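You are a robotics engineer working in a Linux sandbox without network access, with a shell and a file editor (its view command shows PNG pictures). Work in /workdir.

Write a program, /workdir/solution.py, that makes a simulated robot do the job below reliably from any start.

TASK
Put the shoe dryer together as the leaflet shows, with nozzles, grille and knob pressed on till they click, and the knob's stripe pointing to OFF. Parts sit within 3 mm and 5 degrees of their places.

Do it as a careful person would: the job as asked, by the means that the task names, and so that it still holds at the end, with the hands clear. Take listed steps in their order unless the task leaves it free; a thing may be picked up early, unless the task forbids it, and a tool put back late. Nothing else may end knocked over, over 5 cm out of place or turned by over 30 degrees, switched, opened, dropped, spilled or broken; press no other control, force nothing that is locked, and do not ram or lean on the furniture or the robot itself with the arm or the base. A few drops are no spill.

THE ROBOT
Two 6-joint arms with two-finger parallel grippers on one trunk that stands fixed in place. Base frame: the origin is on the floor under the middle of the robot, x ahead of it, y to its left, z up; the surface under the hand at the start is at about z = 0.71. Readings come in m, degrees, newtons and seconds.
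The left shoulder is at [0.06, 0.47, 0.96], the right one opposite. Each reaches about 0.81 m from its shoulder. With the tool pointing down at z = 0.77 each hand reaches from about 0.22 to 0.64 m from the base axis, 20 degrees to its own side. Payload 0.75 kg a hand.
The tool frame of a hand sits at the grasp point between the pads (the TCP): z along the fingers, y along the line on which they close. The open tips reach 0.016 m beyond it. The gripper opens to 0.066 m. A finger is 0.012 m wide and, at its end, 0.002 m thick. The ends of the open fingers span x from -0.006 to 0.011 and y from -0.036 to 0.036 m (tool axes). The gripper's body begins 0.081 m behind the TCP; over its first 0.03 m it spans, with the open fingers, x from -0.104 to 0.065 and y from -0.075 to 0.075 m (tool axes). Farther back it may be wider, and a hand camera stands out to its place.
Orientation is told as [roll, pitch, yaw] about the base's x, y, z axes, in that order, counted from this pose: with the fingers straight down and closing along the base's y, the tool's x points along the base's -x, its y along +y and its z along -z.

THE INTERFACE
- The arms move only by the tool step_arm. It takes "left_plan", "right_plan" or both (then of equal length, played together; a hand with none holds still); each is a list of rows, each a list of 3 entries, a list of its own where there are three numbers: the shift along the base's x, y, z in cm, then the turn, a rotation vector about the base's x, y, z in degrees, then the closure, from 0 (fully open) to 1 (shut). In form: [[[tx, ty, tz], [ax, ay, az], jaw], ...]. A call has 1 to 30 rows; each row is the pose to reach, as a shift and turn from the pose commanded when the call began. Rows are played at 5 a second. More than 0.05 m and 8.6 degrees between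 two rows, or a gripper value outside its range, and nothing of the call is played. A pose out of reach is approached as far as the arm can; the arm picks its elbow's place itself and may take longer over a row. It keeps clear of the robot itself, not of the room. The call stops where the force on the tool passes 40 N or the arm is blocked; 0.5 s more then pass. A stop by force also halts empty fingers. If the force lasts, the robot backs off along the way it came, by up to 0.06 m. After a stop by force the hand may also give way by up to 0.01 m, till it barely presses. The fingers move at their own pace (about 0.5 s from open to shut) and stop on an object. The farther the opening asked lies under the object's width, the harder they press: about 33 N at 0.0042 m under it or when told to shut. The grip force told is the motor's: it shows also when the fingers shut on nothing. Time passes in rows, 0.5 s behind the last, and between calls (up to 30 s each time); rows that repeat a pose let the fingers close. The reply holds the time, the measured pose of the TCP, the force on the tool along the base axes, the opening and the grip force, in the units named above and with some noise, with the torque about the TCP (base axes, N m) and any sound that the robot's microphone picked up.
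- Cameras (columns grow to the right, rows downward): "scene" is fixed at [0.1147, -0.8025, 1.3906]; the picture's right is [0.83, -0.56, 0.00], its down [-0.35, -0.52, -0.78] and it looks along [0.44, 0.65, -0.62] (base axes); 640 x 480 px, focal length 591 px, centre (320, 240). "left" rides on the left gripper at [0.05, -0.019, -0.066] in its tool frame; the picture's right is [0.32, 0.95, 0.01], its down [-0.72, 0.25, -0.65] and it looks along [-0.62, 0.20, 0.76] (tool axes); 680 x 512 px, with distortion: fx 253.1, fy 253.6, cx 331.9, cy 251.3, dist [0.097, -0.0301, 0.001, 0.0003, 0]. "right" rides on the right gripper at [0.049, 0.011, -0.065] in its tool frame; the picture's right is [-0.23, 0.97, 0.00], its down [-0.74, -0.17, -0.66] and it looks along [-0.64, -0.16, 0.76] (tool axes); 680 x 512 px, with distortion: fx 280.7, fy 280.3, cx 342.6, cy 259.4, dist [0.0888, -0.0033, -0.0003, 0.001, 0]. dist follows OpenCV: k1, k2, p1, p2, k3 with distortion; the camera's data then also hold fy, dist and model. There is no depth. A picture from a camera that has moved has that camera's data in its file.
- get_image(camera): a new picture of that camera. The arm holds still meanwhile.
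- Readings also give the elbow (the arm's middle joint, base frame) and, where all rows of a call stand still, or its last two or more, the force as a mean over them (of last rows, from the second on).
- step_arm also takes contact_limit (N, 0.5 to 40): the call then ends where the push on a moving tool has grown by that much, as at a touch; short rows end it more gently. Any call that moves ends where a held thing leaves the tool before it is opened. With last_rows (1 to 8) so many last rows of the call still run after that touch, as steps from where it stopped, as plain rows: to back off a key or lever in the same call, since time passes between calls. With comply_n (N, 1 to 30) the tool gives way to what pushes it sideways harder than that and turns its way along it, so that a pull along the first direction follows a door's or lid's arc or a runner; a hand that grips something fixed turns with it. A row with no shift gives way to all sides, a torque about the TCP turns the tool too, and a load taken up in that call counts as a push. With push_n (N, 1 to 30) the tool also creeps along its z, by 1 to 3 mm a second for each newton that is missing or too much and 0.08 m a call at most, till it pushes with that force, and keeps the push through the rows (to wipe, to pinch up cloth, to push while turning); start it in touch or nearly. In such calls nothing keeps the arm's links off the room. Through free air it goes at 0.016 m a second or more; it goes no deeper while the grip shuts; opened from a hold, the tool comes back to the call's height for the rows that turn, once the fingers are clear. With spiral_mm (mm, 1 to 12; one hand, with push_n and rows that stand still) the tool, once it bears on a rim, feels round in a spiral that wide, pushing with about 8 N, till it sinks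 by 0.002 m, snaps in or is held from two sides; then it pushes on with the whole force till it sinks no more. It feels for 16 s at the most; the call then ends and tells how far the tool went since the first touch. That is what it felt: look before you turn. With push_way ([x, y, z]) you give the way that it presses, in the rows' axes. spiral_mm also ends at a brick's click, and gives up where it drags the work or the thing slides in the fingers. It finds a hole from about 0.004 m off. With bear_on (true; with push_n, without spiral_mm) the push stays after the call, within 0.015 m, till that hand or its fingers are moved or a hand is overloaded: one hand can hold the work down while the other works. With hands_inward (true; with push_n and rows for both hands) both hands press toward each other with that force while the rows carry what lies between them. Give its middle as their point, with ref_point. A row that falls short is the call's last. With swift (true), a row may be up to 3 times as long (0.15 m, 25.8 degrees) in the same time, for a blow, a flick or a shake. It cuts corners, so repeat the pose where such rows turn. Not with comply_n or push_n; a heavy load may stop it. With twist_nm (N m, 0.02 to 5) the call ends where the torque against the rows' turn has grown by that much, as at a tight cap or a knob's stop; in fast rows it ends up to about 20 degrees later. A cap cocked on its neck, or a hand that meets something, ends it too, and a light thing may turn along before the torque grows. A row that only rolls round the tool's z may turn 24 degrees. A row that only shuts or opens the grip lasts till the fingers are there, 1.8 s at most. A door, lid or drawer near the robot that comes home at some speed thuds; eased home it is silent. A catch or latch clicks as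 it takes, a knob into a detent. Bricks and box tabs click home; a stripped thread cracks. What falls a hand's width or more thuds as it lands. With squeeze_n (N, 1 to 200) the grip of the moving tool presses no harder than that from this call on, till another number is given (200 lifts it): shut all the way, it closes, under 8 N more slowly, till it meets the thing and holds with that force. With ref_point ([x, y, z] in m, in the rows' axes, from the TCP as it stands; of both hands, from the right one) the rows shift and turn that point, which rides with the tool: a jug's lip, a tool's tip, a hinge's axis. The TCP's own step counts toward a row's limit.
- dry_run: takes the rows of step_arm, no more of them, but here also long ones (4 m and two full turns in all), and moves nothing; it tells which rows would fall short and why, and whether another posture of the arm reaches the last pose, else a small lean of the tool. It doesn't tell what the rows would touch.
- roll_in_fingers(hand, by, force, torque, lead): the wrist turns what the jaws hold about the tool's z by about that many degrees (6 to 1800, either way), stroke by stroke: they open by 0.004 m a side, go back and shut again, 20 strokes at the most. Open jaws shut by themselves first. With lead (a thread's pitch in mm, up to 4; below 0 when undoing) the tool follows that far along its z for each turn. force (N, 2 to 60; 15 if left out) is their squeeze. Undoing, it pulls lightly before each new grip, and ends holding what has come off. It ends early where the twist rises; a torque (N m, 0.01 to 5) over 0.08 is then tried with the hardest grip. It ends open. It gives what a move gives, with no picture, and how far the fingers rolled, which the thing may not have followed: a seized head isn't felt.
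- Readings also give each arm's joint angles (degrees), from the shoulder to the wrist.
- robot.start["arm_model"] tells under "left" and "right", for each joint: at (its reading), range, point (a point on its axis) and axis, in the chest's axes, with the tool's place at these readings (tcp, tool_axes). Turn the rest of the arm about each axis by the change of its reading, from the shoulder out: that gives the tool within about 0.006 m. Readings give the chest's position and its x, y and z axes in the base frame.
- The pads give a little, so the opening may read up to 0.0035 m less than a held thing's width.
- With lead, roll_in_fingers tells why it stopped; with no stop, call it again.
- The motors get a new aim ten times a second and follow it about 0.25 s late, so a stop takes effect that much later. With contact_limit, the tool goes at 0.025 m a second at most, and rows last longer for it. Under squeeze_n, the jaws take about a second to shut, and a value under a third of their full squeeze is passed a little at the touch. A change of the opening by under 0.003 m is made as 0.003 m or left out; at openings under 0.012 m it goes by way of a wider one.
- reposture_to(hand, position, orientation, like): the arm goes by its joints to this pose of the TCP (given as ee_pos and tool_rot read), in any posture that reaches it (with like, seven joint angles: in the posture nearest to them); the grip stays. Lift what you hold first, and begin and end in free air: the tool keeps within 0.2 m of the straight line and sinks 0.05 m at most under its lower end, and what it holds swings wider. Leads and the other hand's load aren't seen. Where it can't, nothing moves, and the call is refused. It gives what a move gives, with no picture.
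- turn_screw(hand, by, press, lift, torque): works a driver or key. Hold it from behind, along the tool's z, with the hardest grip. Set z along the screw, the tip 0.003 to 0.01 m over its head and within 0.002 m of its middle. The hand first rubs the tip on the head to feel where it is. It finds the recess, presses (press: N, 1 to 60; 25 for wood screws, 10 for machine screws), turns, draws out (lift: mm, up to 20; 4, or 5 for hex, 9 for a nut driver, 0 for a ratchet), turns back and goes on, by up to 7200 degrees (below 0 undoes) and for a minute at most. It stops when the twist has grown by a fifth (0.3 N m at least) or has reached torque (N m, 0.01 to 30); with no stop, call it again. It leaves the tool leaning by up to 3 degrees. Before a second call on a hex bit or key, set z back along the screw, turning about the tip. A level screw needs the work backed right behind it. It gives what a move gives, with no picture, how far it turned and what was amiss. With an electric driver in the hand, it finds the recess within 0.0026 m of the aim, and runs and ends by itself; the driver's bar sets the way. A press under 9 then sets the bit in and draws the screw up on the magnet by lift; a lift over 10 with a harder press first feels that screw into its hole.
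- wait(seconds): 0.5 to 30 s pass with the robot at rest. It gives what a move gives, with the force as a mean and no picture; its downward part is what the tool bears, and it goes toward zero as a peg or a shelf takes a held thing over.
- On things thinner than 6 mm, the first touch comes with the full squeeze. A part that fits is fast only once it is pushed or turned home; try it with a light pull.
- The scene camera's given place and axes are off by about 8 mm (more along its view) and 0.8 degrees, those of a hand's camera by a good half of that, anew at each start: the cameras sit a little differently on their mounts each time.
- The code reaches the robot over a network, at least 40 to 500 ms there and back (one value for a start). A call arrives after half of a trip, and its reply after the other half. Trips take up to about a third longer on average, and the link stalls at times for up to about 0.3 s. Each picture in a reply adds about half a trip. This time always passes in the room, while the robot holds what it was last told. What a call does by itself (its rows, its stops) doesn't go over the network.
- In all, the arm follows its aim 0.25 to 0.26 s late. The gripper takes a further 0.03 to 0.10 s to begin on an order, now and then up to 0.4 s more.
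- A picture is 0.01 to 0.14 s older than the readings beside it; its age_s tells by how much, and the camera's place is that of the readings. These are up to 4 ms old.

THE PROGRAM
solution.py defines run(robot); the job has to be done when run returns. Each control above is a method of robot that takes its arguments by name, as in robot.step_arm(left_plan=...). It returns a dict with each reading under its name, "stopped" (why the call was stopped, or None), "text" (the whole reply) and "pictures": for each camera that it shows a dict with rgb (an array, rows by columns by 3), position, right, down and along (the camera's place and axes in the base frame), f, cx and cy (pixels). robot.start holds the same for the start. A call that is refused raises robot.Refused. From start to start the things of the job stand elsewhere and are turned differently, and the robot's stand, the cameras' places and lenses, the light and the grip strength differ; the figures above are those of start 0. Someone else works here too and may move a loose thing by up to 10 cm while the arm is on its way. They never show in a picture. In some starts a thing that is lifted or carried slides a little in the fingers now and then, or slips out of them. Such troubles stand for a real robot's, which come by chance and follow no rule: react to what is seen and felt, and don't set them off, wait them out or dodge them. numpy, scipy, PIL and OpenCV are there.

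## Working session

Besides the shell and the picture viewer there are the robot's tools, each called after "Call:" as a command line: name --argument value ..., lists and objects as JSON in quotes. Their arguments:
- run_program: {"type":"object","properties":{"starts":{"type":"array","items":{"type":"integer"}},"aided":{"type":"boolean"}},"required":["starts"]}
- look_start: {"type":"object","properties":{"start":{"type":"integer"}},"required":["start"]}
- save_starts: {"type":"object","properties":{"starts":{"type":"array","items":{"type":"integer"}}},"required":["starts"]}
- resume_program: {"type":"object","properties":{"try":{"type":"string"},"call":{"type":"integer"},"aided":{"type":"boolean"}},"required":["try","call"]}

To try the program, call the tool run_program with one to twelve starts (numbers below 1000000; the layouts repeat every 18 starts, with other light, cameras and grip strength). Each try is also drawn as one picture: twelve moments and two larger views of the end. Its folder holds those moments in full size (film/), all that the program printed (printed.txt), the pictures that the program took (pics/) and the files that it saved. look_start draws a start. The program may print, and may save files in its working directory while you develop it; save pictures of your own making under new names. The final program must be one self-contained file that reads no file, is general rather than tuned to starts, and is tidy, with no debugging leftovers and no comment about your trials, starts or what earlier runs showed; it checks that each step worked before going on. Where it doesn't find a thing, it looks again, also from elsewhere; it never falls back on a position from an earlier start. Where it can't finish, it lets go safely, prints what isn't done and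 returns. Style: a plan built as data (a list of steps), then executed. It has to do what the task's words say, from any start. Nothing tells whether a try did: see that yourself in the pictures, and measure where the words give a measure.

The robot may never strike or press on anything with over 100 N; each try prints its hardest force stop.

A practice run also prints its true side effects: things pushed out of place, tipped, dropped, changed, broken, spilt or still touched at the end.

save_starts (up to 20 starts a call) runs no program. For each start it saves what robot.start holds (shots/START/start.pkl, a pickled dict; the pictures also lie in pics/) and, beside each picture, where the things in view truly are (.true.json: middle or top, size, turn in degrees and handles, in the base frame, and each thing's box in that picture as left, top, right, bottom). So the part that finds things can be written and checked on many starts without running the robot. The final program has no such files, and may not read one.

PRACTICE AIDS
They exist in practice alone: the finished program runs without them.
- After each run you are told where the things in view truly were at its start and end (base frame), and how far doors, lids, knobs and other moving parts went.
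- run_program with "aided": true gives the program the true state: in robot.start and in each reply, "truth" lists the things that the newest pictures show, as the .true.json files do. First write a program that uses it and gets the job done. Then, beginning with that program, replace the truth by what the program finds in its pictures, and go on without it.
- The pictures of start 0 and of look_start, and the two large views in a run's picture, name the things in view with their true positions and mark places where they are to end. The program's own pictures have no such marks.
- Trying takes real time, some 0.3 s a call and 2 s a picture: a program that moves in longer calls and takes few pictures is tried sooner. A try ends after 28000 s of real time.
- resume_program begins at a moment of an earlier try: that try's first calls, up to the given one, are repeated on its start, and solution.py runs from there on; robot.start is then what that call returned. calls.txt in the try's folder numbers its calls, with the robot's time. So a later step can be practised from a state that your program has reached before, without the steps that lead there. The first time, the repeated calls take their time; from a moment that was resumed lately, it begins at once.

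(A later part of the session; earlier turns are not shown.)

```bash
cd /workdir && cat src/f_room.py src/g_plan.py
```

```text
# ---------------------------------------------------------------- free space

# The hand as balls (x, y, z, radius) in the tool's axes; a finger's y counts outward from its pad.
FINGER_BALLS = np.array([[-1, 1, 15.5, 1.5], [6.5, 1, 15.5, 1.5], [-4, 4, 5, 3], [7, 4, 5, 3],
                         [-7, 8, -8, 5], [7.5, 8, -8, 5], [-10.5, 12, -22, 7.5], [8, 12, -22, 7.5],
                         [-13.5, 15, -40, 11.5], [11.5, 15, -40, 11.5], [-17, 16, -60, 16],
                         [12, 16, -60, 16], [-4, 20, -88, 23]]) * MM
PALM_BALLS = np.array([[0, 35, -108, 28], [0, -35, -108, 28], [0, 0, -108, 28], [0, 0, -140, 35],
                       [0, 0, -172, 33], [-50, 0, -105, 24], [-80, 0, -107, 28], [35, 0, -100, 18]]) * MM
KIT = {PIPE: 4, NOZZLE: 4, FILTER: 1, CARTRIDGE: 1, GRILLE: 1, CUP: 4, KNOB: 1}
BOARD = 8 * MM
TRUNK = (np.array([0.0, 0, 0.85]), np.array([0.17, 0.6, 0.04]))      # middle and half size


def box_distance(beyond):
    """The distance from a box, given how far points lie beyond each pair of its faces."""
    return length(np.maximum(beyond, 0)) + np.minimum(beyond.max(-1), 0)


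def arm_balls(arm, q, width):
    """Middles (... x n x 3) and radii of balls that cover fingers, hand and forearm."""
    fingers = FINGER_BALLS + [0, width / 2, 0, 0]
    camera = np.array([57, 15 * arm.sign, -75, 19]) * MM
    hand = np.vstack([fingers, fingers * [1, -1, 1, 1], PALM_BALLS, camera])
    elbow, wrist, tool = arm.links(q)
    forearm = np.linspace(wrist[..., :3, 3], elbow[..., :3, 3], 7, axis=-2)[..., :5, :]
    return np.concatenate([to_world(tool, hand[:, :3]), forearm], -2), np.r_[hand[:, 3], [0.036] * 5]


def part_balls(body):
    """Middles and radii of balls that cover a part, in its own frame."""
    radius = body.half[:2].max()
    reach = max(0, body.half[2] - 0.6 * radius)
    count = 1 + int(np.ceil(1.5 * reach / radius))
    return np.outer(np.linspace(-reach, reach, count), UP), np.full(count, radius)


class Room:
    """What is known of the table and of all that stands on it."""

    CELL = 3 * MM

    def __init__(self, base):
        self.base, self.parts = base, []
        self.table = base.centre[2] - DECK_HEIGHT * base.scale
        self.ground = ground_grid(*WORK_AREA, self.CELL, self.table + BOARD)
        self.boards = self.flat = np.ones(self.ground.shape[:2], "u1")
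        self.clutter = KDTree(np.zeros((0, 3)))

    @property
    def bodies(self):
        return [self.base, *self.parts]

    def besides(self, *bodies):
        return [body for body in self.bodies if body not in bodies]

    def known(self):
        """The bodies that pictures should show; the hands keep clear of the lost ones' places as well."""
        return [body for body in self.bodies if not body.lost]

    def loose(self, kind=None):
        return [part for part in self.parts if not part.seat and not part.lost and kind in (None, part.kind)]

    def seated(self, kind=None):
        return [part for part in self.parts if part.seat and kind in (None, part.kind)]

    def missing(self, kind):
        return KIT[kind] - len(self.loose(kind) + self.seated(kind))

    def note(self, found):
        """Enter a part that a search has found, in place of the nearest lost one of its kind."""
        lost = [part for part in self.parts if part.lost and part.kind is found.kind]
        if lost:
            old = min(lost, key=lambda part: length(part.centre - found.centre))
            way = found.centre - old.centre
            found.doubts = old.doubts if length(way) < 4 * MM else 0
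            # A pipe's ends look alike; its top lies toward where it has fallen.
            top = old.pose[:3, 2] + old.pose[2, 2] * unit(way * [1, 1, 0])
            if found.kind is PIPE and found.pose[:3, 2] @ top < 0:
                found.pose = found.pose @ turn("x", np.pi)
            self.parts.remove(old)
        self.parts.append(found)

    def dryer(self):
        """The base and the parts that sit on it, as one body."""
        solids = [solid.shifted(to_local(self.base.pose, part.centre) / self.base.scale)
                  for part in self.seated() for solid in part.kind.solids]
        return Body(Kind("dryer", BASE.solids + solids, is_part=False), self.base.pose, self.base.scale)

    def move_dryer(self, pose):
        move = pose @ inverse(self.base.pose)
        for body in [self.base, *self.seated()]:
            body.pose = move @ body.pose

    def chart(self, views, cloud):
        """Map the boards, the places flat enough to set a part down, and the other things."""
        def woodiness(view, plan):
            hue, saturation = hue_and_saturation(plan / view.arm.white)
            return ((np.abs(hue - 66 * DEG) < 15 * DEG) & (saturation > 0.55 * view.arm.wood)
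                    & (plan[..., 0] > np.percentile(view.rgb[::8, ::8, 0], 60)))

        wood = overlay(views, self.ground, woodiness) > 0.55
        wood = ndimage.binary_opening(ndimage.binary_fill_holes(wood), iterations=6)
        patches, count = ndimage.label(wood)
        places = (np.array([body.centre for body in self.bodies]) - self.ground[0, 0])[:, 1::-1] / self.CELL
        among = cv2.fillConvexPoly(np.zeros(wood.shape, "u1"), cv2.convexHull(places.astype("i4")), 1) > 0
        self.boards = np.zeros(wood.shape, "u1")
        for patch in (patches == k + 1 for k in range(count)):
            if (patch & among).sum() > 500:
                outline = cv2.boxPoints(cv2.minAreaRect(np.argwhere(patch)[:, ::-1].astype("f4")))
                cv2.fillConvexPoly(self.boards, np.round(outline).astype("i4"), 1)
        self.flat = self.CELL * (ndimage.distance_transform_edt(self.boards)
                                 + ndimage.distance_transform_edt(1 - self.boards)) * among
        self.boards = cv2.dilate(self.boards, np.ones((3, 3), "u1"))
        cloud = cloud[(cloud[:, 2] > self.table + 2 * BOARD) & (cloud[:, 0] > WORK_AREA[0][0] + 0.05)]
        cloud = cloud[np.min([body.distance(cloud) for body in self.bodies], 0) > 0.012]
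        company = KDTree(cloud).query_ball_point(cloud, 0.015, return_length=True)
        self.clutter = KDTree(cloud[company >= 8])

    def floor(self, points):
        """The height of the table or board under points."""
        cells = (points - self.ground[0, 0])[..., 1::-1] / self.CELL
        return self.table + BOARD * sample(self.boards, cells)

    def gaps(self, points, bodies):
        """The distance of points from the table, the robot's trunk and the given bodies."""
        gaps = np.minimum(points[..., 2] - self.floor(points),
                          box_distance(np.abs(points - TRUNK[0]) - TRUNK[1]))
        for body in bodies:
            near = length(points - body.centre) < length(body.half) + 0.07
            if near.any():
                local = np.abs(to_local(body.pose, points[near]))
                if body.kind.is_round:
                    local = np.c_[length(local[:, :2]), np.zeros(len(local)), local[:, 2]]
                gaps[near] = np.minimum(gaps[near], body.distance(points[near]) if body.kind is BASE
                                        else box_distance(local - body.half))
        return gaps

    def clutter_gaps(self, points):
        """The distance of points from features seen on other things; a rough guide only."""
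        return self.clutter.query(points, distance_upper_bound=0.08)[0] - 0.01

    def crowding(self, arm, q, width, bodies):
        """A cost for postures that come close to things; infinite where they would touch."""
        middles, radii = arm_balls(arm, q, width)
        wanted = np.minimum(4 * MM + 0.7 * radii, 0.018)
        room = (self.gaps(middles, bodies) - radii) / wanted
        tightest = room.min(-1)
        rough = np.clip(1 - (self.clutter_gaps(middles) - radii) / wanted, 0, 1).max(-1)
        return np.where(tightest > 0.2, 4 * np.clip(1 - tightest, 0, 1) ** 2 + 2 * rough ** 2, np.inf)

    def route(self, arm, goal):
        """Postures that lead the arm, with what it holds, over everything to a goal."""
        load = arm.load

        def lifted(q, height):
            reach = length((arm.tool_at(q)[:3, 3] - arm.shoulder)[:2])
            angle = height / max(reach, 0.3)
            return np.clip(q + angle * np.array([0, -1.5, 0.5, 0, 0.8, 0]), JOINT_LOW, JOINT_HIGH)

        def strain(corners):
            q = resampled(np.array([arm.q, *corners]), 61)
            middles, radii = arm_balls(arm, q, arm.width if load else OPENING)
            if load:
                own, sizes = part_balls(load)
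                carried = to_world(arm.tool_at(q) @ arm.held, own)
                middles, radii = np.concatenate([middles, carried], 1), np.r_[radii, sizes]
            gaps = np.minimum(self.gaps(middles, self.besides(load)), self.clutter_gaps(middles) + 0.01) - radii
            gone = np.minimum(gaps[0] + 0.3 * length(middles - middles[0]),
                              gaps[-1] + 0.3 * length(middles - middles[-1]))
            shortfall = np.maximum(np.minimum(gone - 3 * MM, 0.03) - gaps, 0)
            return shortfall.max() + 3 * max(0, min(gaps[[0, -1]].min(), 0.012) - gaps.min())

        routes = []
        for out, back in sorted(itertools.product((0, 0.04, 0.09, 0.15, 0.22), repeat=2), key=sum):
            corners = [lifted(q, height) for q, height in ((arm.q, out), (goal, back)) if height] + [goal]
            routes.append((strain(corners), len(routes), corners))
            if routes[-1][0] == 0:
                break
        if min(routes)[0] > 0.002: trace("route", min(routes)[0] / MM, min(routes)[1])  # DEV
        return min(routes)[2]

    def spots(self, part, count):
        """Flat, roomy places for setting a part down, some way apart."""
        cells = self.ground[::3, ::3][self.flat[::3, ::3] > length(part.half) + 8 * MM]
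        raised = cells + 0.02 * UP
        room = np.min([self.clutter_gaps(raised), *(body.distance(raised) for body in self.besides(part))], 0)
        worth = np.where(room > length(part.half) + 0.015,
                         np.minimum(room, 0.09) - 0.25 * np.abs(cells[:, 1]) - 0.1 * np.abs(cells[:, 0] - 0.35), -1)
        spots = []
        while len(spots) < count and len(worth) and worth.max() > -1:
            spots.append(cells[worth.argmax()])
            worth[length(cells - spots[-1]) < 0.06] = -1
        return [np.r_[spot[:2], self.floor(spot)] for spot in spots]

    def base_slide(self, arms):
        """The free shift of the base that brings its sockets within easy reach; none if they are in reach."""
        ways = np.mgrid[-12:1, -10:11, :1].reshape(3, -1).T * 0.01
        sockets = to_world(self.base.pose, np.array(SOCKETS) * MM) + ways[:, None]
        reach = np.min([length((sockets - arm.shoulder)[..., :2]) for arm in arms], 0).max(-1)
        corners = np.c_[CORNERS * (self.base.half[:2] + 5 * MM), np.full(5, 4 * MM - 2 * self.base.half[2])]
        outline = to_world(self.base.pose, resampled(corners, 81))
        if reach[length(ways).argmin()] > 0.715:
            for way in ways[np.argsort(5 * np.maximum(reach - 0.69, 0) + length(ways))]:
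                swept = outline + np.linspace(0, way, 12)[:, None]
                free = np.minimum(self.gaps(swept, self.loose()), self.clutter_gaps(swept + 0.02 * UP)) > 0
                if (free >= free[0]).all():
                    return way
        return np.zeros(3)


# ---------------------------------------------------------------- choosing grips

# Where on its axis a part is gripped, and how far the fingertips reach past that point, in mm.
GRIPPING = {CARTRIDGE: [(8, 6), (5, 2.5)], FILTER: [(3.5, 4)], KNOB: [(3, 6)], GRILLE: [(3, 6)],
            CUP: [(2.5, 5)], PIPE: [(38, 7), (15, 7)], NOZZLE: [(-3, 7)]}
FINGERTIP = np.array([2.6, 0, 17]) * MM
TAKING, LEAVING = 16 * MM, 9 * MM       # how much wider than a part the fingers open
RELAY_COST = 2.0


@dataclass(eq=False)
class Grip:
    """How an arm takes a part, and what that costs."""
    cost: float
    arm: Arm = None
    hold: np.ndarray = None     # the tool's pose in the part's frame
    goal: np.ndarray = None     # where the part is to go
    direct: bool = True         # whether that is its seat


def symmetries(kind):
    """The turns that leave a part's outer shape as it is."""
    spins = turn("z", np.arange(0, 360, 10 if kind.is_round else 180) * DEG)
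    return np.concatenate([spins, turn("x", np.pi) @ spins]) if kind.two_ended else spins


def free_turns(kind):
    """The turns that make no difference to a part at all; the knob's stripe allows none."""
    return symmetries(kind)[:1 if kind is KNOB else None]


def holds(part):
    """Tool poses for gripping a part by its sides, apart from its symmetries, and their costs."""
    leans = (np.arange(-110, 111, 5) if part.kind.two_ended else np.arange(-180, 180, 6)) * DEG
    ends = np.where(np.abs(leans) > 111 * DEG, -1, 1)
    sides = (0,) if part.kind.is_round else (np.pi / 2, 0)
    poses = [turn("z", side) @ shift(z=np.minimum(height, ends * height) * MM) @ turn("y", np.pi - leans)
             @ shift(*UP * bite * MM - FINGERTIP) for height, bite in GRIPPING[part.kind] for side in sides]
    return np.concatenate(poses), np.concatenate([0.4 * k + 0.5 * np.sin(leans) ** 2 for k in range(len(poses))])


def grip_width(part, hold):
    return 2 * (part.half[0] if part.kind.is_round else np.abs(hold[..., :3, 1]) @ part.half)


def posture_cost(arm, q):
    """Postures near the ends of the joints' ranges are clumsy."""
    margins = np.minimum(q - JOINT_LOW, JOINT_HIGH - q) / (np.array([10, 10, 22, 30, 22, 20]) * DEG)
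    return np.where(arm.leeway(q) > 0, 2 * (np.clip(1 - margins, 0, 1) ** 2).sum(-1)
                    + 0.05 * q[..., 3] ** 2 + 0.02 * q[..., 5] ** 2, np.inf)


def reach_costs(room, arm, part, tools, opening):
    """The cost of having the open tool at poses round a part, and of coming there from above and behind."""
    stations = arm.joints_for(np.stack([tools, shift(z=0.045) @ tools, tools @ shift(z=-0.045)]))
    costs = posture_cost(arm, stations)
    costs = costs[0] + 0.2 * costs[1:].sum(0)
    openings = np.broadcast_to(np.round(opening, 4), costs.shape)
    for width in np.unique(openings):
        for q, weight in zip(stations, (1, 0.3, 0.3)):
            able = np.isfinite(costs) & (openings == width)
            if able.any():
                costs[able] += weight * room.crowding(arm, q[able], width, room.besides(part))
    return costs + 0.5 * np.arccos(np.clip(-tools[..., 2, 2], -1, 1)) ** 2


def viewpoints(room, arm, point, distance, count):
    """Postures from which the arm's camera sees a place between its fingers, from different sides."""
    headings, leans, spins = np.mgrid[0:360:20, 5:60:10, 0:360:30].reshape(3, -1) * DEG
    eye, sight = np.array([0.05, 0, -0.066]), np.array([-0.26, 0, 0.97])
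    tools = tool_pose(point, headings, leans, spins) @ shift(*-(eye + distance * sight))
    q, sights = arm.joints_for(tools), tools[:, :3, :3] @ sight
    costs = posture_cost(arm, q) + 3 * (1 + sights[:, 2])
    able = np.isfinite(costs)
    middles, radii = arm_balls(arm, q[able], OPENING)
    gaps = (np.minimum(room.gaps(middles, room.bodies), room.clutter_gaps(middles)) - radii).min(-1)
    costs[able] += np.where(gaps > 0.02, 0, np.inf)
    lines = point - sights[able, None] * np.linspace(0.06, 0.14, 7)[:, None]
    costs[able] += 3 * np.clip(1 - room.gaps(lines, room.bodies).min(-1) / 0.025, 0, 1)
    chosen = []
    while len(chosen) < count and np.isfinite(costs.min()):
        chosen.append(costs.argmin())
        costs += 4 * np.exp(-(length(sights - sights[chosen[-1]]) / 0.4) ** 2)
    if not chosen and distance > 0.45:
        raise Setback(f"the {arm.side} arm can't get a view of that place")
    return q[chosen] if chosen else viewpoints(room, arm, point, distance + 0.08, count)


class Planner:
    """Weighs the ways of getting one part to a place, in one go or by way of the table."""

    def __init__(self, room, arms, part):
        self.room, self.arms, self.part = room, arms, part
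        plain, self.hold_costs = holds(part)
        self.holds = symmetries(part.kind)[:, None] @ plain
        self.tables = {}
        self.spots = room.spots(part, 8)
        yaws = np.arange(0, 360, 90) if part.kind is KNOB else np.arange(0, 180, 180 if part.kind.is_round else 30)
        upright = [*turn("z", yaws * DEG)]
        self.stance_sets = upright, upright + [stance for stance in stances(part.kind) if stance[2, 2] < 0.5]

    def costs_at(self, arm, pose, slack):
        key = arm.side, pose.tobytes(), slack
        if key not in self.tables:
            opening = np.minimum(OPENING, grip_width(self.part, self.holds) + slack)
            self.tables[key] = reach_costs(self.room, arm, self.part, pose @ self.holds, opening)
        return self.tables[key]

    def carry(self, source, goal):
        """The best grip for taking the part from one pose to another."""
        grips = []
        for arm in self.arms:
            take, put = self.costs_at(arm, source, TAKING), self.costs_at(arm, goal, LEAVING)
            total = take + (put if self.part.kind is KNOB else put.min(0)) + self.hold_costs
            best = np.unravel_index(total.argmin(), total.shape)
            grips.append(Grip(total[best], arm, self.holds[best], goal))
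        return min(grips, key=lambda grip: grip.cost)

    def in_place(self, goal):
        """A grip that serves both where the part is and at a goal, with no stop between."""
        grip = self.carry(self.part.pose, goal)
        if not np.isfinite(grip.cost):
            raise Setback(f"neither hand can get at the {self.part.kind.name}")
        return grip

    def rests(self, attitudes):
        """Poses in which the part can be set down for another grip."""
        return [shift(*spot + UP * self.part.moved_to(stance).depth()) @ stance
                for spot in self.spots for stance in attitudes]

    def nearest_rest(self, arm):
        """The best pose for setting the part down as the arm holds it now, or else where it came from."""
        for attitudes in self.stance_sets:
            rests = self.rests(attitudes)
            costs = [reach_costs(self.room, arm, self.part, rest @ free_turns(self.part.kind) @ inverse(arm.held),
                                 arm.width + LEAVING).min() for rest in rests]
            if np.isfinite(min(costs, default=np.inf)):
                return rests[np.argmin(costs)]
        return arm.taken_from

    def cheapest(self, source, goal, rests, stops):
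        """The grip that begins the cheapest way to a goal with so many stops at the most."""
        best = self.carry(source, goal)
        for rest in rests if stops and best.cost > RELAY_COST else ():
            leg = self.carry(source, rest)
            if leg.cost + RELAY_COST < best.cost:
                leg.cost += RELAY_COST + self.cheapest(rest, goal, rests, stops - 1).cost
                leg.direct = False
                best = min(best, leg, key=lambda grip: grip.cost)
        return best

    def first_leg(self, goal):
        """The grip to begin with; a part is laid on its side only where nothing else will do."""
        for stops, attitudes in enumerate(self.stance_sets, 1):
            best = self.cheapest(self.part.pose, goal, self.rests(attitudes), stops)
            if np.isfinite(best.cost) or not np.isfinite(self.carry(goal, goal).cost):
                break
        return best
```

```bash
cd /workdir && cat src/i_fitter.py src/j_run.py
```

```text
# ---------------------------------------------------------------- handling parts

def backed_off(tool, distance):
    return shift(z=distance / 2) @ tool @ shift(z=-distance / 2)


class Handler(Scout):
    """Takes parts, carries them and sets them down."""

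    def confirm(self, arm, part, leeway):
        """Correct a part's pose by a new picture; a Setback if that doesn't show it there."""
        seen = fit(part, [arm.look()], leeway, self.room.known())
        trace("seen", (seen.centre - part.centre) / MM, angle_between(seen.pose, part.pose) / DEG, seen.match, seen.shown)  # DEV
        part.doubt(seen, patience=0 if part.seat else 2)
        if part.lost:
            raise Setback(f"the {part.kind.name} is no longer where it was")
        if seen.match > 0.22:
            part.pose = seen.pose

    def close_on(self, part, grip):
        """Close in on a part, looking as the hand comes nearer, and grip it."""
        arm, width = grip.arm, grip_width(part, grip.hold)
        self.travel(arm, arm.joints_for(backed_off(part.pose @ grip.hold, 0.07)))
        self.confirm(arm, part, [3, 3, 0.5, 1.5, 1.5, 4, 0])
        arm.move(backed_off(part.pose @ grip.hold, 0.035))
        self.confirm(arm, part, [2, 2, 0.5, 1, 1, 3, 0.5])
        arm.set_opening(width + TAKING)
        arm.settle(part.pose @ grip.hold, FINGERTIP, 1.3 * MM)
        self.confirm(arm, part, [1, 1, 0.3, 0.5, 0.5, 2, 2])
        if length(arm.miss(part.pose @ grip.hold, FINGERTIP)) > 4 * MM:
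            raise Setback(f"the fingers did not get round the {part.kind.name}")
        arm.work_fingers(0)
        trace("closed", arm.width / MM, width / MM)  # DEV
        if not -5.5 * MM < arm.width - width < 1.5 * MM:
            part.lost = not part.seat
            raise Setback(f"the fingers did not close on the {part.kind.name}")
        arm.hold(part, shift(*-to_local(arm.tool, part.centre)[1] * arm.tool[:3, 1]) @ part.pose)
        arm.taken_from, part.doubts = part.pose, 0

    def take(self, part, grip):
        self.close_on(part, grip)
        grip.arm.move(shift(z=0.035) @ grip.arm.tool)
        self.measure_load(grip.arm)

    def measure_load(self, arm):
        """See how the part lies in the fingers: as before, sunk by its weight, or slid some other way."""
        part, views, others, axes = arm.load, [arm.look()], self.room.known(), arm.tool[:3, :3]
        level = unit(np.cross(axes[:, 1], UP))
        still = fit(part, views, [0.4, 0.2, 0.4, 0.5, 0.8, 0.5, 1], others, axes, (5, 3))
        sunk = best_fit(part, shift(z=np.linspace(0, -10, 5) * MM) @ part.pose, views, [1, 0.3, 2, 2, 3, 2, 0.5],
                        others, axes=np.c_[level, axes[:, 1], np.cross(level, axes[:, 1])], reaches=(5, 3))
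        slid = fit(part, views, [4, 0.5, 4, 4, 8, 4, 0.5], others, axes, (18, 10, 5, 3))
        seen = (still, sunk, slid)[np.argmax([1.15 * still.match, sunk.match, 0.9 * slid.match])]
        trace("inhand", arm.held[:3, 3] / MM, still.match, sunk.match, slid.match, (seen.centre - part.centre) / MM, angle_between(seen.pose, part.pose) / DEG, arm.width / MM, "SLID" * (seen is not still))  # DEV
        keep("inhand", part.kind.name, inverse(arm.tool) @ seen.pose, part.scale, arm.held)  # DEV
        arm.hold(part, seen.pose)

    def bring_over(self, arm, goal, height):
        """Carry the part to above a goal, turned as suits the arm; gives the goal so turned."""
        part = arm.load
        goals = goal @ free_turns(part.kind)
        costs = reach_costs(self.room, arm, part, shift(z=3 * MM) @ goals @ inverse(arm.held), arm.width + LEAVING)
        if not np.isfinite(costs.min()):
            raise Setback(f"the {part.kind.name} can't be set down as it is held")
        goal = goals[costs.argmin()]
        self.travel(arm, arm.joints_for(shift(z=height + 0.025) @ goal @ inverse(arm.held)))
        return goal

    def let_go(self, arm, tool, point):
        arm.push(tool, point, 0)
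        arm.load = None
        arm.work_fingers(arm.width + LEAVING + 2 * MM)
        arm.move(shift(z=0.02) @ backed_off(arm.tool, 0.04))

    def set_down(self, arm, goal):
        """Stand the part on the table."""
        goal = self.bring_over(arm, goal, 0.01)
        self.measure_load(arm)
        tool, middle = goal @ inverse(arm.held), arm.held[:3, 3]
        arm.move(tool, 0.15)
        for _ in range(4):
            tool = shift(z=min(0.0, arm.miss(tool, middle)[2])) @ tool
            arm.push(tool, middle, 3)
            if arm.miss(tool, middle)[2] > -2.5 * MM:
                break
        self.let_go(arm, tool, middle)

    def handiest(self, tools, costs):
        """Of tool poses with costs for each arm, the cheapest arm and pose."""
        if not np.isfinite(np.min(costs)):
            raise Setback("neither hand can get there")
        return self.arms[np.min(costs, 1).argmin()], tools[np.min(costs, 0).argmin()]

    def draw_near(self):
        """If the base stands too far off, take it by the walls of its slot and slide it nearer."""
        room, way = self.room, self.room.base_slide(self.arms)
        if length(way) > 0.015:
            trace("DRAW", way * 100)  # DEV
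            headings, leans = np.mgrid[0:360:90, -60:65:5].reshape(2, -1) * DEG
            tools = room.base.pose @ tool_pose((SLOT + 5 * UP) * MM, headings, leans) @ shift(*-FINGERTIP)
            arm, tool = self.handiest(tools, [
                reach_costs(room, arm, None, tools, 0.052) + posture_cost(arm, arm.joints_for(shift(*way) @ tools))
                for arm in self.arms])
            self.travel(arm, arm.joints_for(backed_off(tool, 0.07)))
            arm.set_opening(0.052)
            arm.settle(tool, FINGERTIP, 1.3 * MM)
            arm.work_fingers(0)
            arm.move(shift(*way) @ tool, 0.12)
            room.move_dryer(shift(*arm.miss(tool, FINGERTIP)[:2]) @ room.base.pose)
            self.let_go(arm, arm.tool, FINGERTIP)
            self.seek_dryer(arm)

    def free_hands(self):
        """Lift the hands straight out of the work, and stand what they hold on the table."""
        for arm in self.arms if self.room else ():
            if arm.load and (arm.load.seat or arm.dropped_load()):
                arm.load.lost, arm.load = not arm.load.seat, None
            if arm.tool[2, 3] < self.room.table + 0.25:
                if not arm.load:
                    arm.work_fingers(arm.width + LEAVING)
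                rises = np.linspace(max(0.05, self.room.table + 0.17 - arm.tool[2, 3]), 0, 8)
                tools = shift(z=rises) @ arm.tool
                arm.move(tools[np.argmax(arm.leeway(arm.joints_for(tools)) > -5 * DEG)])
        for arm in self.arms:
            if arm.load:
                self.measure_load(arm)
                self.set_down(arm, Planner(self.room, self.arms, arm.load).nearest_rest(arm))

    def recover(self):
        """After a setback: free the hands and see where the dryer stands."""
        self.free_hands()
        if self.room and self.room.parts:
            self.seek_dryer(self.nearest(self.room.base.centre))

    def withdraw(self):
        self.free_hands()
        for arm in self.arms:
            self.park(arm)


# ---------------------------------------------------------------- fitting parts

@dataclass(eq=False)
class Seat:
    """A part's place on the base; lengths in mm."""
    kind: Kind
    at: tuple               # on the deck
    height: float           # of the part's underside over the deck
    entry: float            # how far above that the part meets its seat
    force: float = 4        # the least push that it gets, N
    short: float = 0        # how far above home the fingers may have to let go
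    tight: bool = False     # it may bind as soon as it enters
    clicks: bool = False
    part: Body = None

    def pose(self, base):
        middle = np.array(self.at) * MM + UP * (self.height * MM + self.kind.half[2])
        return base.pose @ shift(*middle * base.scale)

    def errors(self, part, base):
        """How far a part lies beside and above its place, and by what angle it is off."""
        offset = inverse(self.pose(base)) @ part.pose
        if self.kind.is_round and self.kind is not KNOB:
            angle = np.arccos(min(1, abs(offset[2, 2]) if self.kind.two_ended else offset[2, 2]))
        else:
            angle = angle_between(offset, free_turns(self.kind)).min()
        return length(offset[:2, 3]), offset[2, 3], angle

    def fill(self, part, base):
        self.part, part.seat, part.pose = part, self, self.pose(base)


# Tries at finding a seat's mouth: the offset (mm) and how much the arm wavers (degrees).
PROBES = [(0, 0, 0), (0, 0, 0.4), (0, 0, 0.55), (1.3, 1.3, 0.5), (-1.3, -1.3, 0.5), (1.3, -1.3, 0.5),
          (-1.3, 1.3, 0.5), (2.6, 0, 0.5), (-2.6, 0, 0.5), (0, 2.6, 0.5), (0, -2.6, 0.5)]
PUSHES = (4, 9, 14, 18, 3, 22, 26)      # N; the pause frees a part that has jammed


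class Fitter(Handler):
    """Puts parts on the dryer."""

    def choose(self, seats):
        """Share the parts among the seats; gives part, grip and seat for the most awkward pair."""
        parts = self.room.loose(seats[0].kind)
        goals = [shift(z=seat.short * MM) @ seat.pose(self.room.base) for seat in seats]
        grips = [[*map(Planner(self.room, self.arms, part).first_leg, goals)] for part in parts]
        pairings = ([(part, row[k], seats[k]) for part, row, k in zip(parts, grips, order)]
                    for order in itertools.permutations(range(len(seats))))
        pairs = min(pairings, key=lambda pairs: sum(min(grip.cost, 99) for _, grip, _ in pairs))
        pairs = [pair for pair in pairs if np.isfinite(pair[1].cost)]
        if not pairs:
            for part in parts:
                part.lost = True
            raise Setback(f"no {seats[0].kind.name} within reach was found")
        return max(pairs, key=lambda pair: pair[1].cost)

    def enter(self, arm, goal, seat):
        """Feel the part into the mouth of its seat; gives the tool's pose at home and the part's foot."""
        entry = seat.entry * MM * self.room.base.scale
        for x, y, sway in PROBES:
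            arm.move(shift(z=entry + 13 * MM) @ goal @ inverse(arm.held), 0.2)
            self.measure_load(arm)
            home = goal @ inverse(arm.held)
            foot = to_local(home, goal[:3, 3] - UP * arm.load.half[2])
            tried = shift(x * MM, y * MM) @ home
            arm.settle(shift(z=entry + 3.5 * MM) @ tried, foot, 1 * MM)
            arm.feel_down(shift(z=entry - 3.5 * MM) @ tried, sway * DEG)
            trace("dip", sway, arm.miss(home, foot) / MM - UP * entry / MM)  # DEV
            if arm.miss(home, foot)[2] > entry - 4 * MM:
                arm.bear_down(tried, foot, (2, 6, 11) if seat.tight and sway else (2, 6), entry - 4 * MM)
            if arm.miss(home, foot)[2] < entry - 4 * MM or arm.clicked():
                return tried, foot
        raise Setback(f"the {arm.load.kind.name} does not find its seat")

    def insert(self, arm, seat):
        """Put the part that an arm holds on its seat and push it home."""
        def hover():
            goal = shift(z=seat.short * MM) @ seat.pose(self.room.base)
            return shift(z=-seat.short * MM) @ self.bring_over(arm, goal, (seat.entry + 15) * MM)

        part, goal = arm.load, hover()
        if self.sight_dryer([arm.look()])[1] > 2 * MM:
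            self.seek_dryer(self.other(arm))
            goal = hover()
        arm.heard = ""
        try:
            home, foot = self.enter(arm, goal, seat)
            if arm.miss(home, foot)[2] > 12 * MM:
                arm.move(shift(z=3 * MM) @ home, 0.12)
            arm.bear_down(home, foot, PUSHES, -1 if seat.clicks else (seat.short + 1.5) * MM, seat.force)
            self.let_go(arm, home, foot)
        finally:
            if arm.clicked():
                seat.fill(part, self.room.base)

    def press_top(self, part, seat):
        """Press a part home with the tips of shut fingers."""
        headings, leans, spins = np.mgrid[0:360:15, 0:55:5, 0:360:90].reshape(3, -1) * DEG
        tools = tool_pose(part.centre + UP * part.half[2], headings, leans, spins) @ shift(*-FINGERTIP)
        arm, tool = self.handiest(tools, [reach_costs(self.room, arm, part, tools, 0.0) + 2 * leans ** 2
                                          for arm in self.arms])
        self.travel(arm, arm.joints_for(shift(z=0.045) @ tool))
        arm.work_fingers(0)
        arm.settle(shift(z=7 * MM) @ tool, FINGERTIP, 1.3 * MM)
        arm.heard = ""
        arm.bear_down(tool, FINGERTIP, (3, 10, 16, 21, 25, 28))
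        if arm.clicked():
            seat.fill(part, self.room.base)
        arm.push(tool, FINGERTIP, 0)
        arm.move(shift(z=0.045) @ tool)

    def inspect(self, arm, part, seat):
        """See how a part sits: squarely on its seat, unless another pose fits clearly better."""
        room, views = self.room, self.look_round(arm, part.centre, 0.17, 2)
        dryer, moved = self.sight_dryer(views)
        if moved > 3 * MM:
            self.seek_dryer(arm)
        elif moved > 1 * MM:
            room.move_dryer(dryer.pose)
        places = seat.pose(room.base) @ free_turns(part.kind)
        place = places[angle_between(places, part.pose).argmin()]
        square = best_fit(part, shift(z=np.array([0, 5, 10]) * MM) @ place, views,
                          [0.7, 0.7, 2, 0.4, 0.4, 6, 0], room.known())
        askew = best_fit(part, [part.pose, *shift(z=seat.entry * MM / 2) @ place @ wobbles(part.kind)[:5]],
                         views, RESTING, room.known())
        seen = square if part.seat else likelier(square, askew)
        part.pose = seen.pose
        trace("RESULT", part.kind.name, np.array(seat.errors(part, room.base)) / [MM, MM, DEG], square.match, askew.match, np.array(seat.errors(askew, room.base)) / [MM, MM, DEG])  # DEV
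        if seen.match < 0.22 and not part.seat:
            part.lost = True
            raise Setback(f"the {part.kind.name} is not on its seat")
        return seat.errors(part, room.base)

    def secure(self, arm, part, seat):
        """Check a part that was put on its seat, and press it once more if it is not home."""
        aside, above, angle = self.inspect(arm, part, seat)
        if not part.seat and aside < 3 * MM and (seat.clicks or above > 1.5 * MM) and part.kind not in (CUP, PIPE):
            self.press_top(part, seat)
            aside, above, angle = self.inspect(arm, part, seat)
        in_place = aside < 2.5 * MM and above < 2.2 * MM and angle < 4.5 * DEG
        if part.seat or (in_place and not seat.clicks):
            seat.fill(part, self.room.base)
        elif in_place and part.kind is NOZZLE:
            self.take_back(part, seat)
        else:
            raise Setback(f"the {part.kind.name} does not sit right")

    def take_back(self, nozzle, seat):
        """A nozzle that is home and won't click is on a pipe's wrong end: lift it off, to turn the pipe over."""
        self.take(nozzle, Planner(self.room, self.arms, nozzle).in_place(nozzle.pose))
        pipe = next(pipe for pipe in self.room.seated(PIPE) if pipe.seat.at == seat.at)
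        pipe.seat.part, pipe.seat, pipe.pose = None, None, pipe.pose @ turn("x", np.pi)
        raise Setback("a nozzle does not click on this end of its pipe")

    def mount(self, *seats):
        """Bring one part onto one of the seats, or to a place from which it can get there."""
        self.seek_parts(seats[0].kind)
        self.draw_near()
        part, grip, seat = self.choose(seats)
        trace("====", part.kind.name, grip.arm.side, "lean", np.arccos(-grip.hold[2, 2]) / DEG, "cost", grip.cost, "seat" if grip.direct else "relay")  # DEV
        planned = part.pose
        if not self.examine(grip.arm, part):
            return
        if length(part.centre - planned[:3, 3]) > 3 * MM or angle_between(part.pose, planned) > 5 * DEG:
            grip = Planner(self.room, self.arms, part).first_leg(shift(z=seat.short * MM) @ seat.pose(self.room.base))
            trace("replanned", grip.arm.side, grip.cost, grip.direct)  # DEV
        if np.isfinite(grip.cost):
            self.take(part, grip)
            if grip.direct:
                self.insert(grip.arm, seat)
                self.secure(grip.arm, part, seat)
            else:
                self.set_down(grip.arm, grip.goal)

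    def turn_off(self):
        """Check that the knob's stripe points to OFF, and turn the knob if it doesn't."""
        knob = self.room.seated(KNOB)[0]
        for tolerance in (2, 2.5, 3, 4):
            if self.inspect(self.nearest(knob.centre), knob, knob.seat)[2] < tolerance * DEG:
                return
            off = knob.seat.pose(self.room.base)
            grip = Planner(self.room, self.arms, knob).in_place(off)
            self.close_on(knob, grip)
            lack = twist_of(off @ inverse(knob.pose))[5]
            trace("TURN", lack / DEG)  # DEV
            grip.arm.move(knob.pose @ turn("z", lack) @ inverse(grip.arm.held), 0.15)
            self.let_go(grip.arm, grip.arm.tool, FINGERTIP)
        raise Setback("the knob's stripe does not come to OFF")


# ---------------------------------------------------------------- the plan

@dataclass
class Step:
    """An action of the Fitter; it is repeated, with the seats that are still free, until it has worked."""
    name: str
    action: callable
    seats: list = ()
    tries: int = 0
    worked: bool = False

    def free_seats(self):
        return [seat for seat in self.seats if not seat.part]

    def is_done(self):
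        return not self.free_seats() if self.seats else self.worked

    def is_hopeless(self):
        return self.tries >= 5 + 6 * len(self.seats)


def make_plan():
    """The leaflet's steps in their order."""
    return [
        Step("find the base and the parts", Fitter.survey),
        Step("scent cartridge into its slot", Fitter.mount, [Seat(CARTRIDGE, SLOT, 0.3, 13.5, force=22, tight=True)]),
        Step("air filter into its well", Fitter.mount, [Seat(FILTER, WELL, 0, 10, short=4)]),
        Step("knob onto its shaft", Fitter.mount, [Seat(KNOB, SHAFT, 0.4, 8.5, tight=True, clicks=True)]),
        Step("knob's stripe to OFF", Fitter.turn_off),
        Step("grille over the filter", Fitter.mount, [Seat(GRILLE, WELL, 0.1, 10, clicks=True)]),
        Step("drip cups round the sockets", Fitter.mount, [Seat(CUP, at, 0.5, 28.3) for at in SOCKETS]),
        Step("air pipes into the sockets", Fitter.mount, [Seat(PIPE, at, 0.6, 28) for at in SOCKETS]),
        Step("nozzles onto the pipes", Fitter.mount,
             [Seat(NOZZLE, at, 102.4, 13, tight=True, clicks=True) for at in SOCKETS]),
    ]


def attempt(robot, action, *arguments):
    """Try an action; tells whether it ran to its end."""
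    try:
        action(*arguments)
    except (Setback, robot.Refused) as setback:
        print("Setback:", setback)
        trace("SETBACK", setback)  # DEV
        return False
    return True


def run(robot):
    fitter, plan = Fitter(robot), make_plan()
    undone = plan
    while undone and not undone[0].is_hopeless():
        step = undone[0]
        step.tries += 1
        step.worked = attempt(robot, step.action, fitter, *step.free_seats())
        undone = [step for step in plan if not step.is_done()]
        if not step.worked and not any(attempt(robot, fitter.recover) for _ in range(4)):
            break
    if not any(attempt(robot, fitter.withdraw) for _ in range(3)):
        print("The hands could not be taken clear.")
    print("Not done: " + "; ".join(step.name for step in undone) if undone else "The shoe dryer is assembled.")
```

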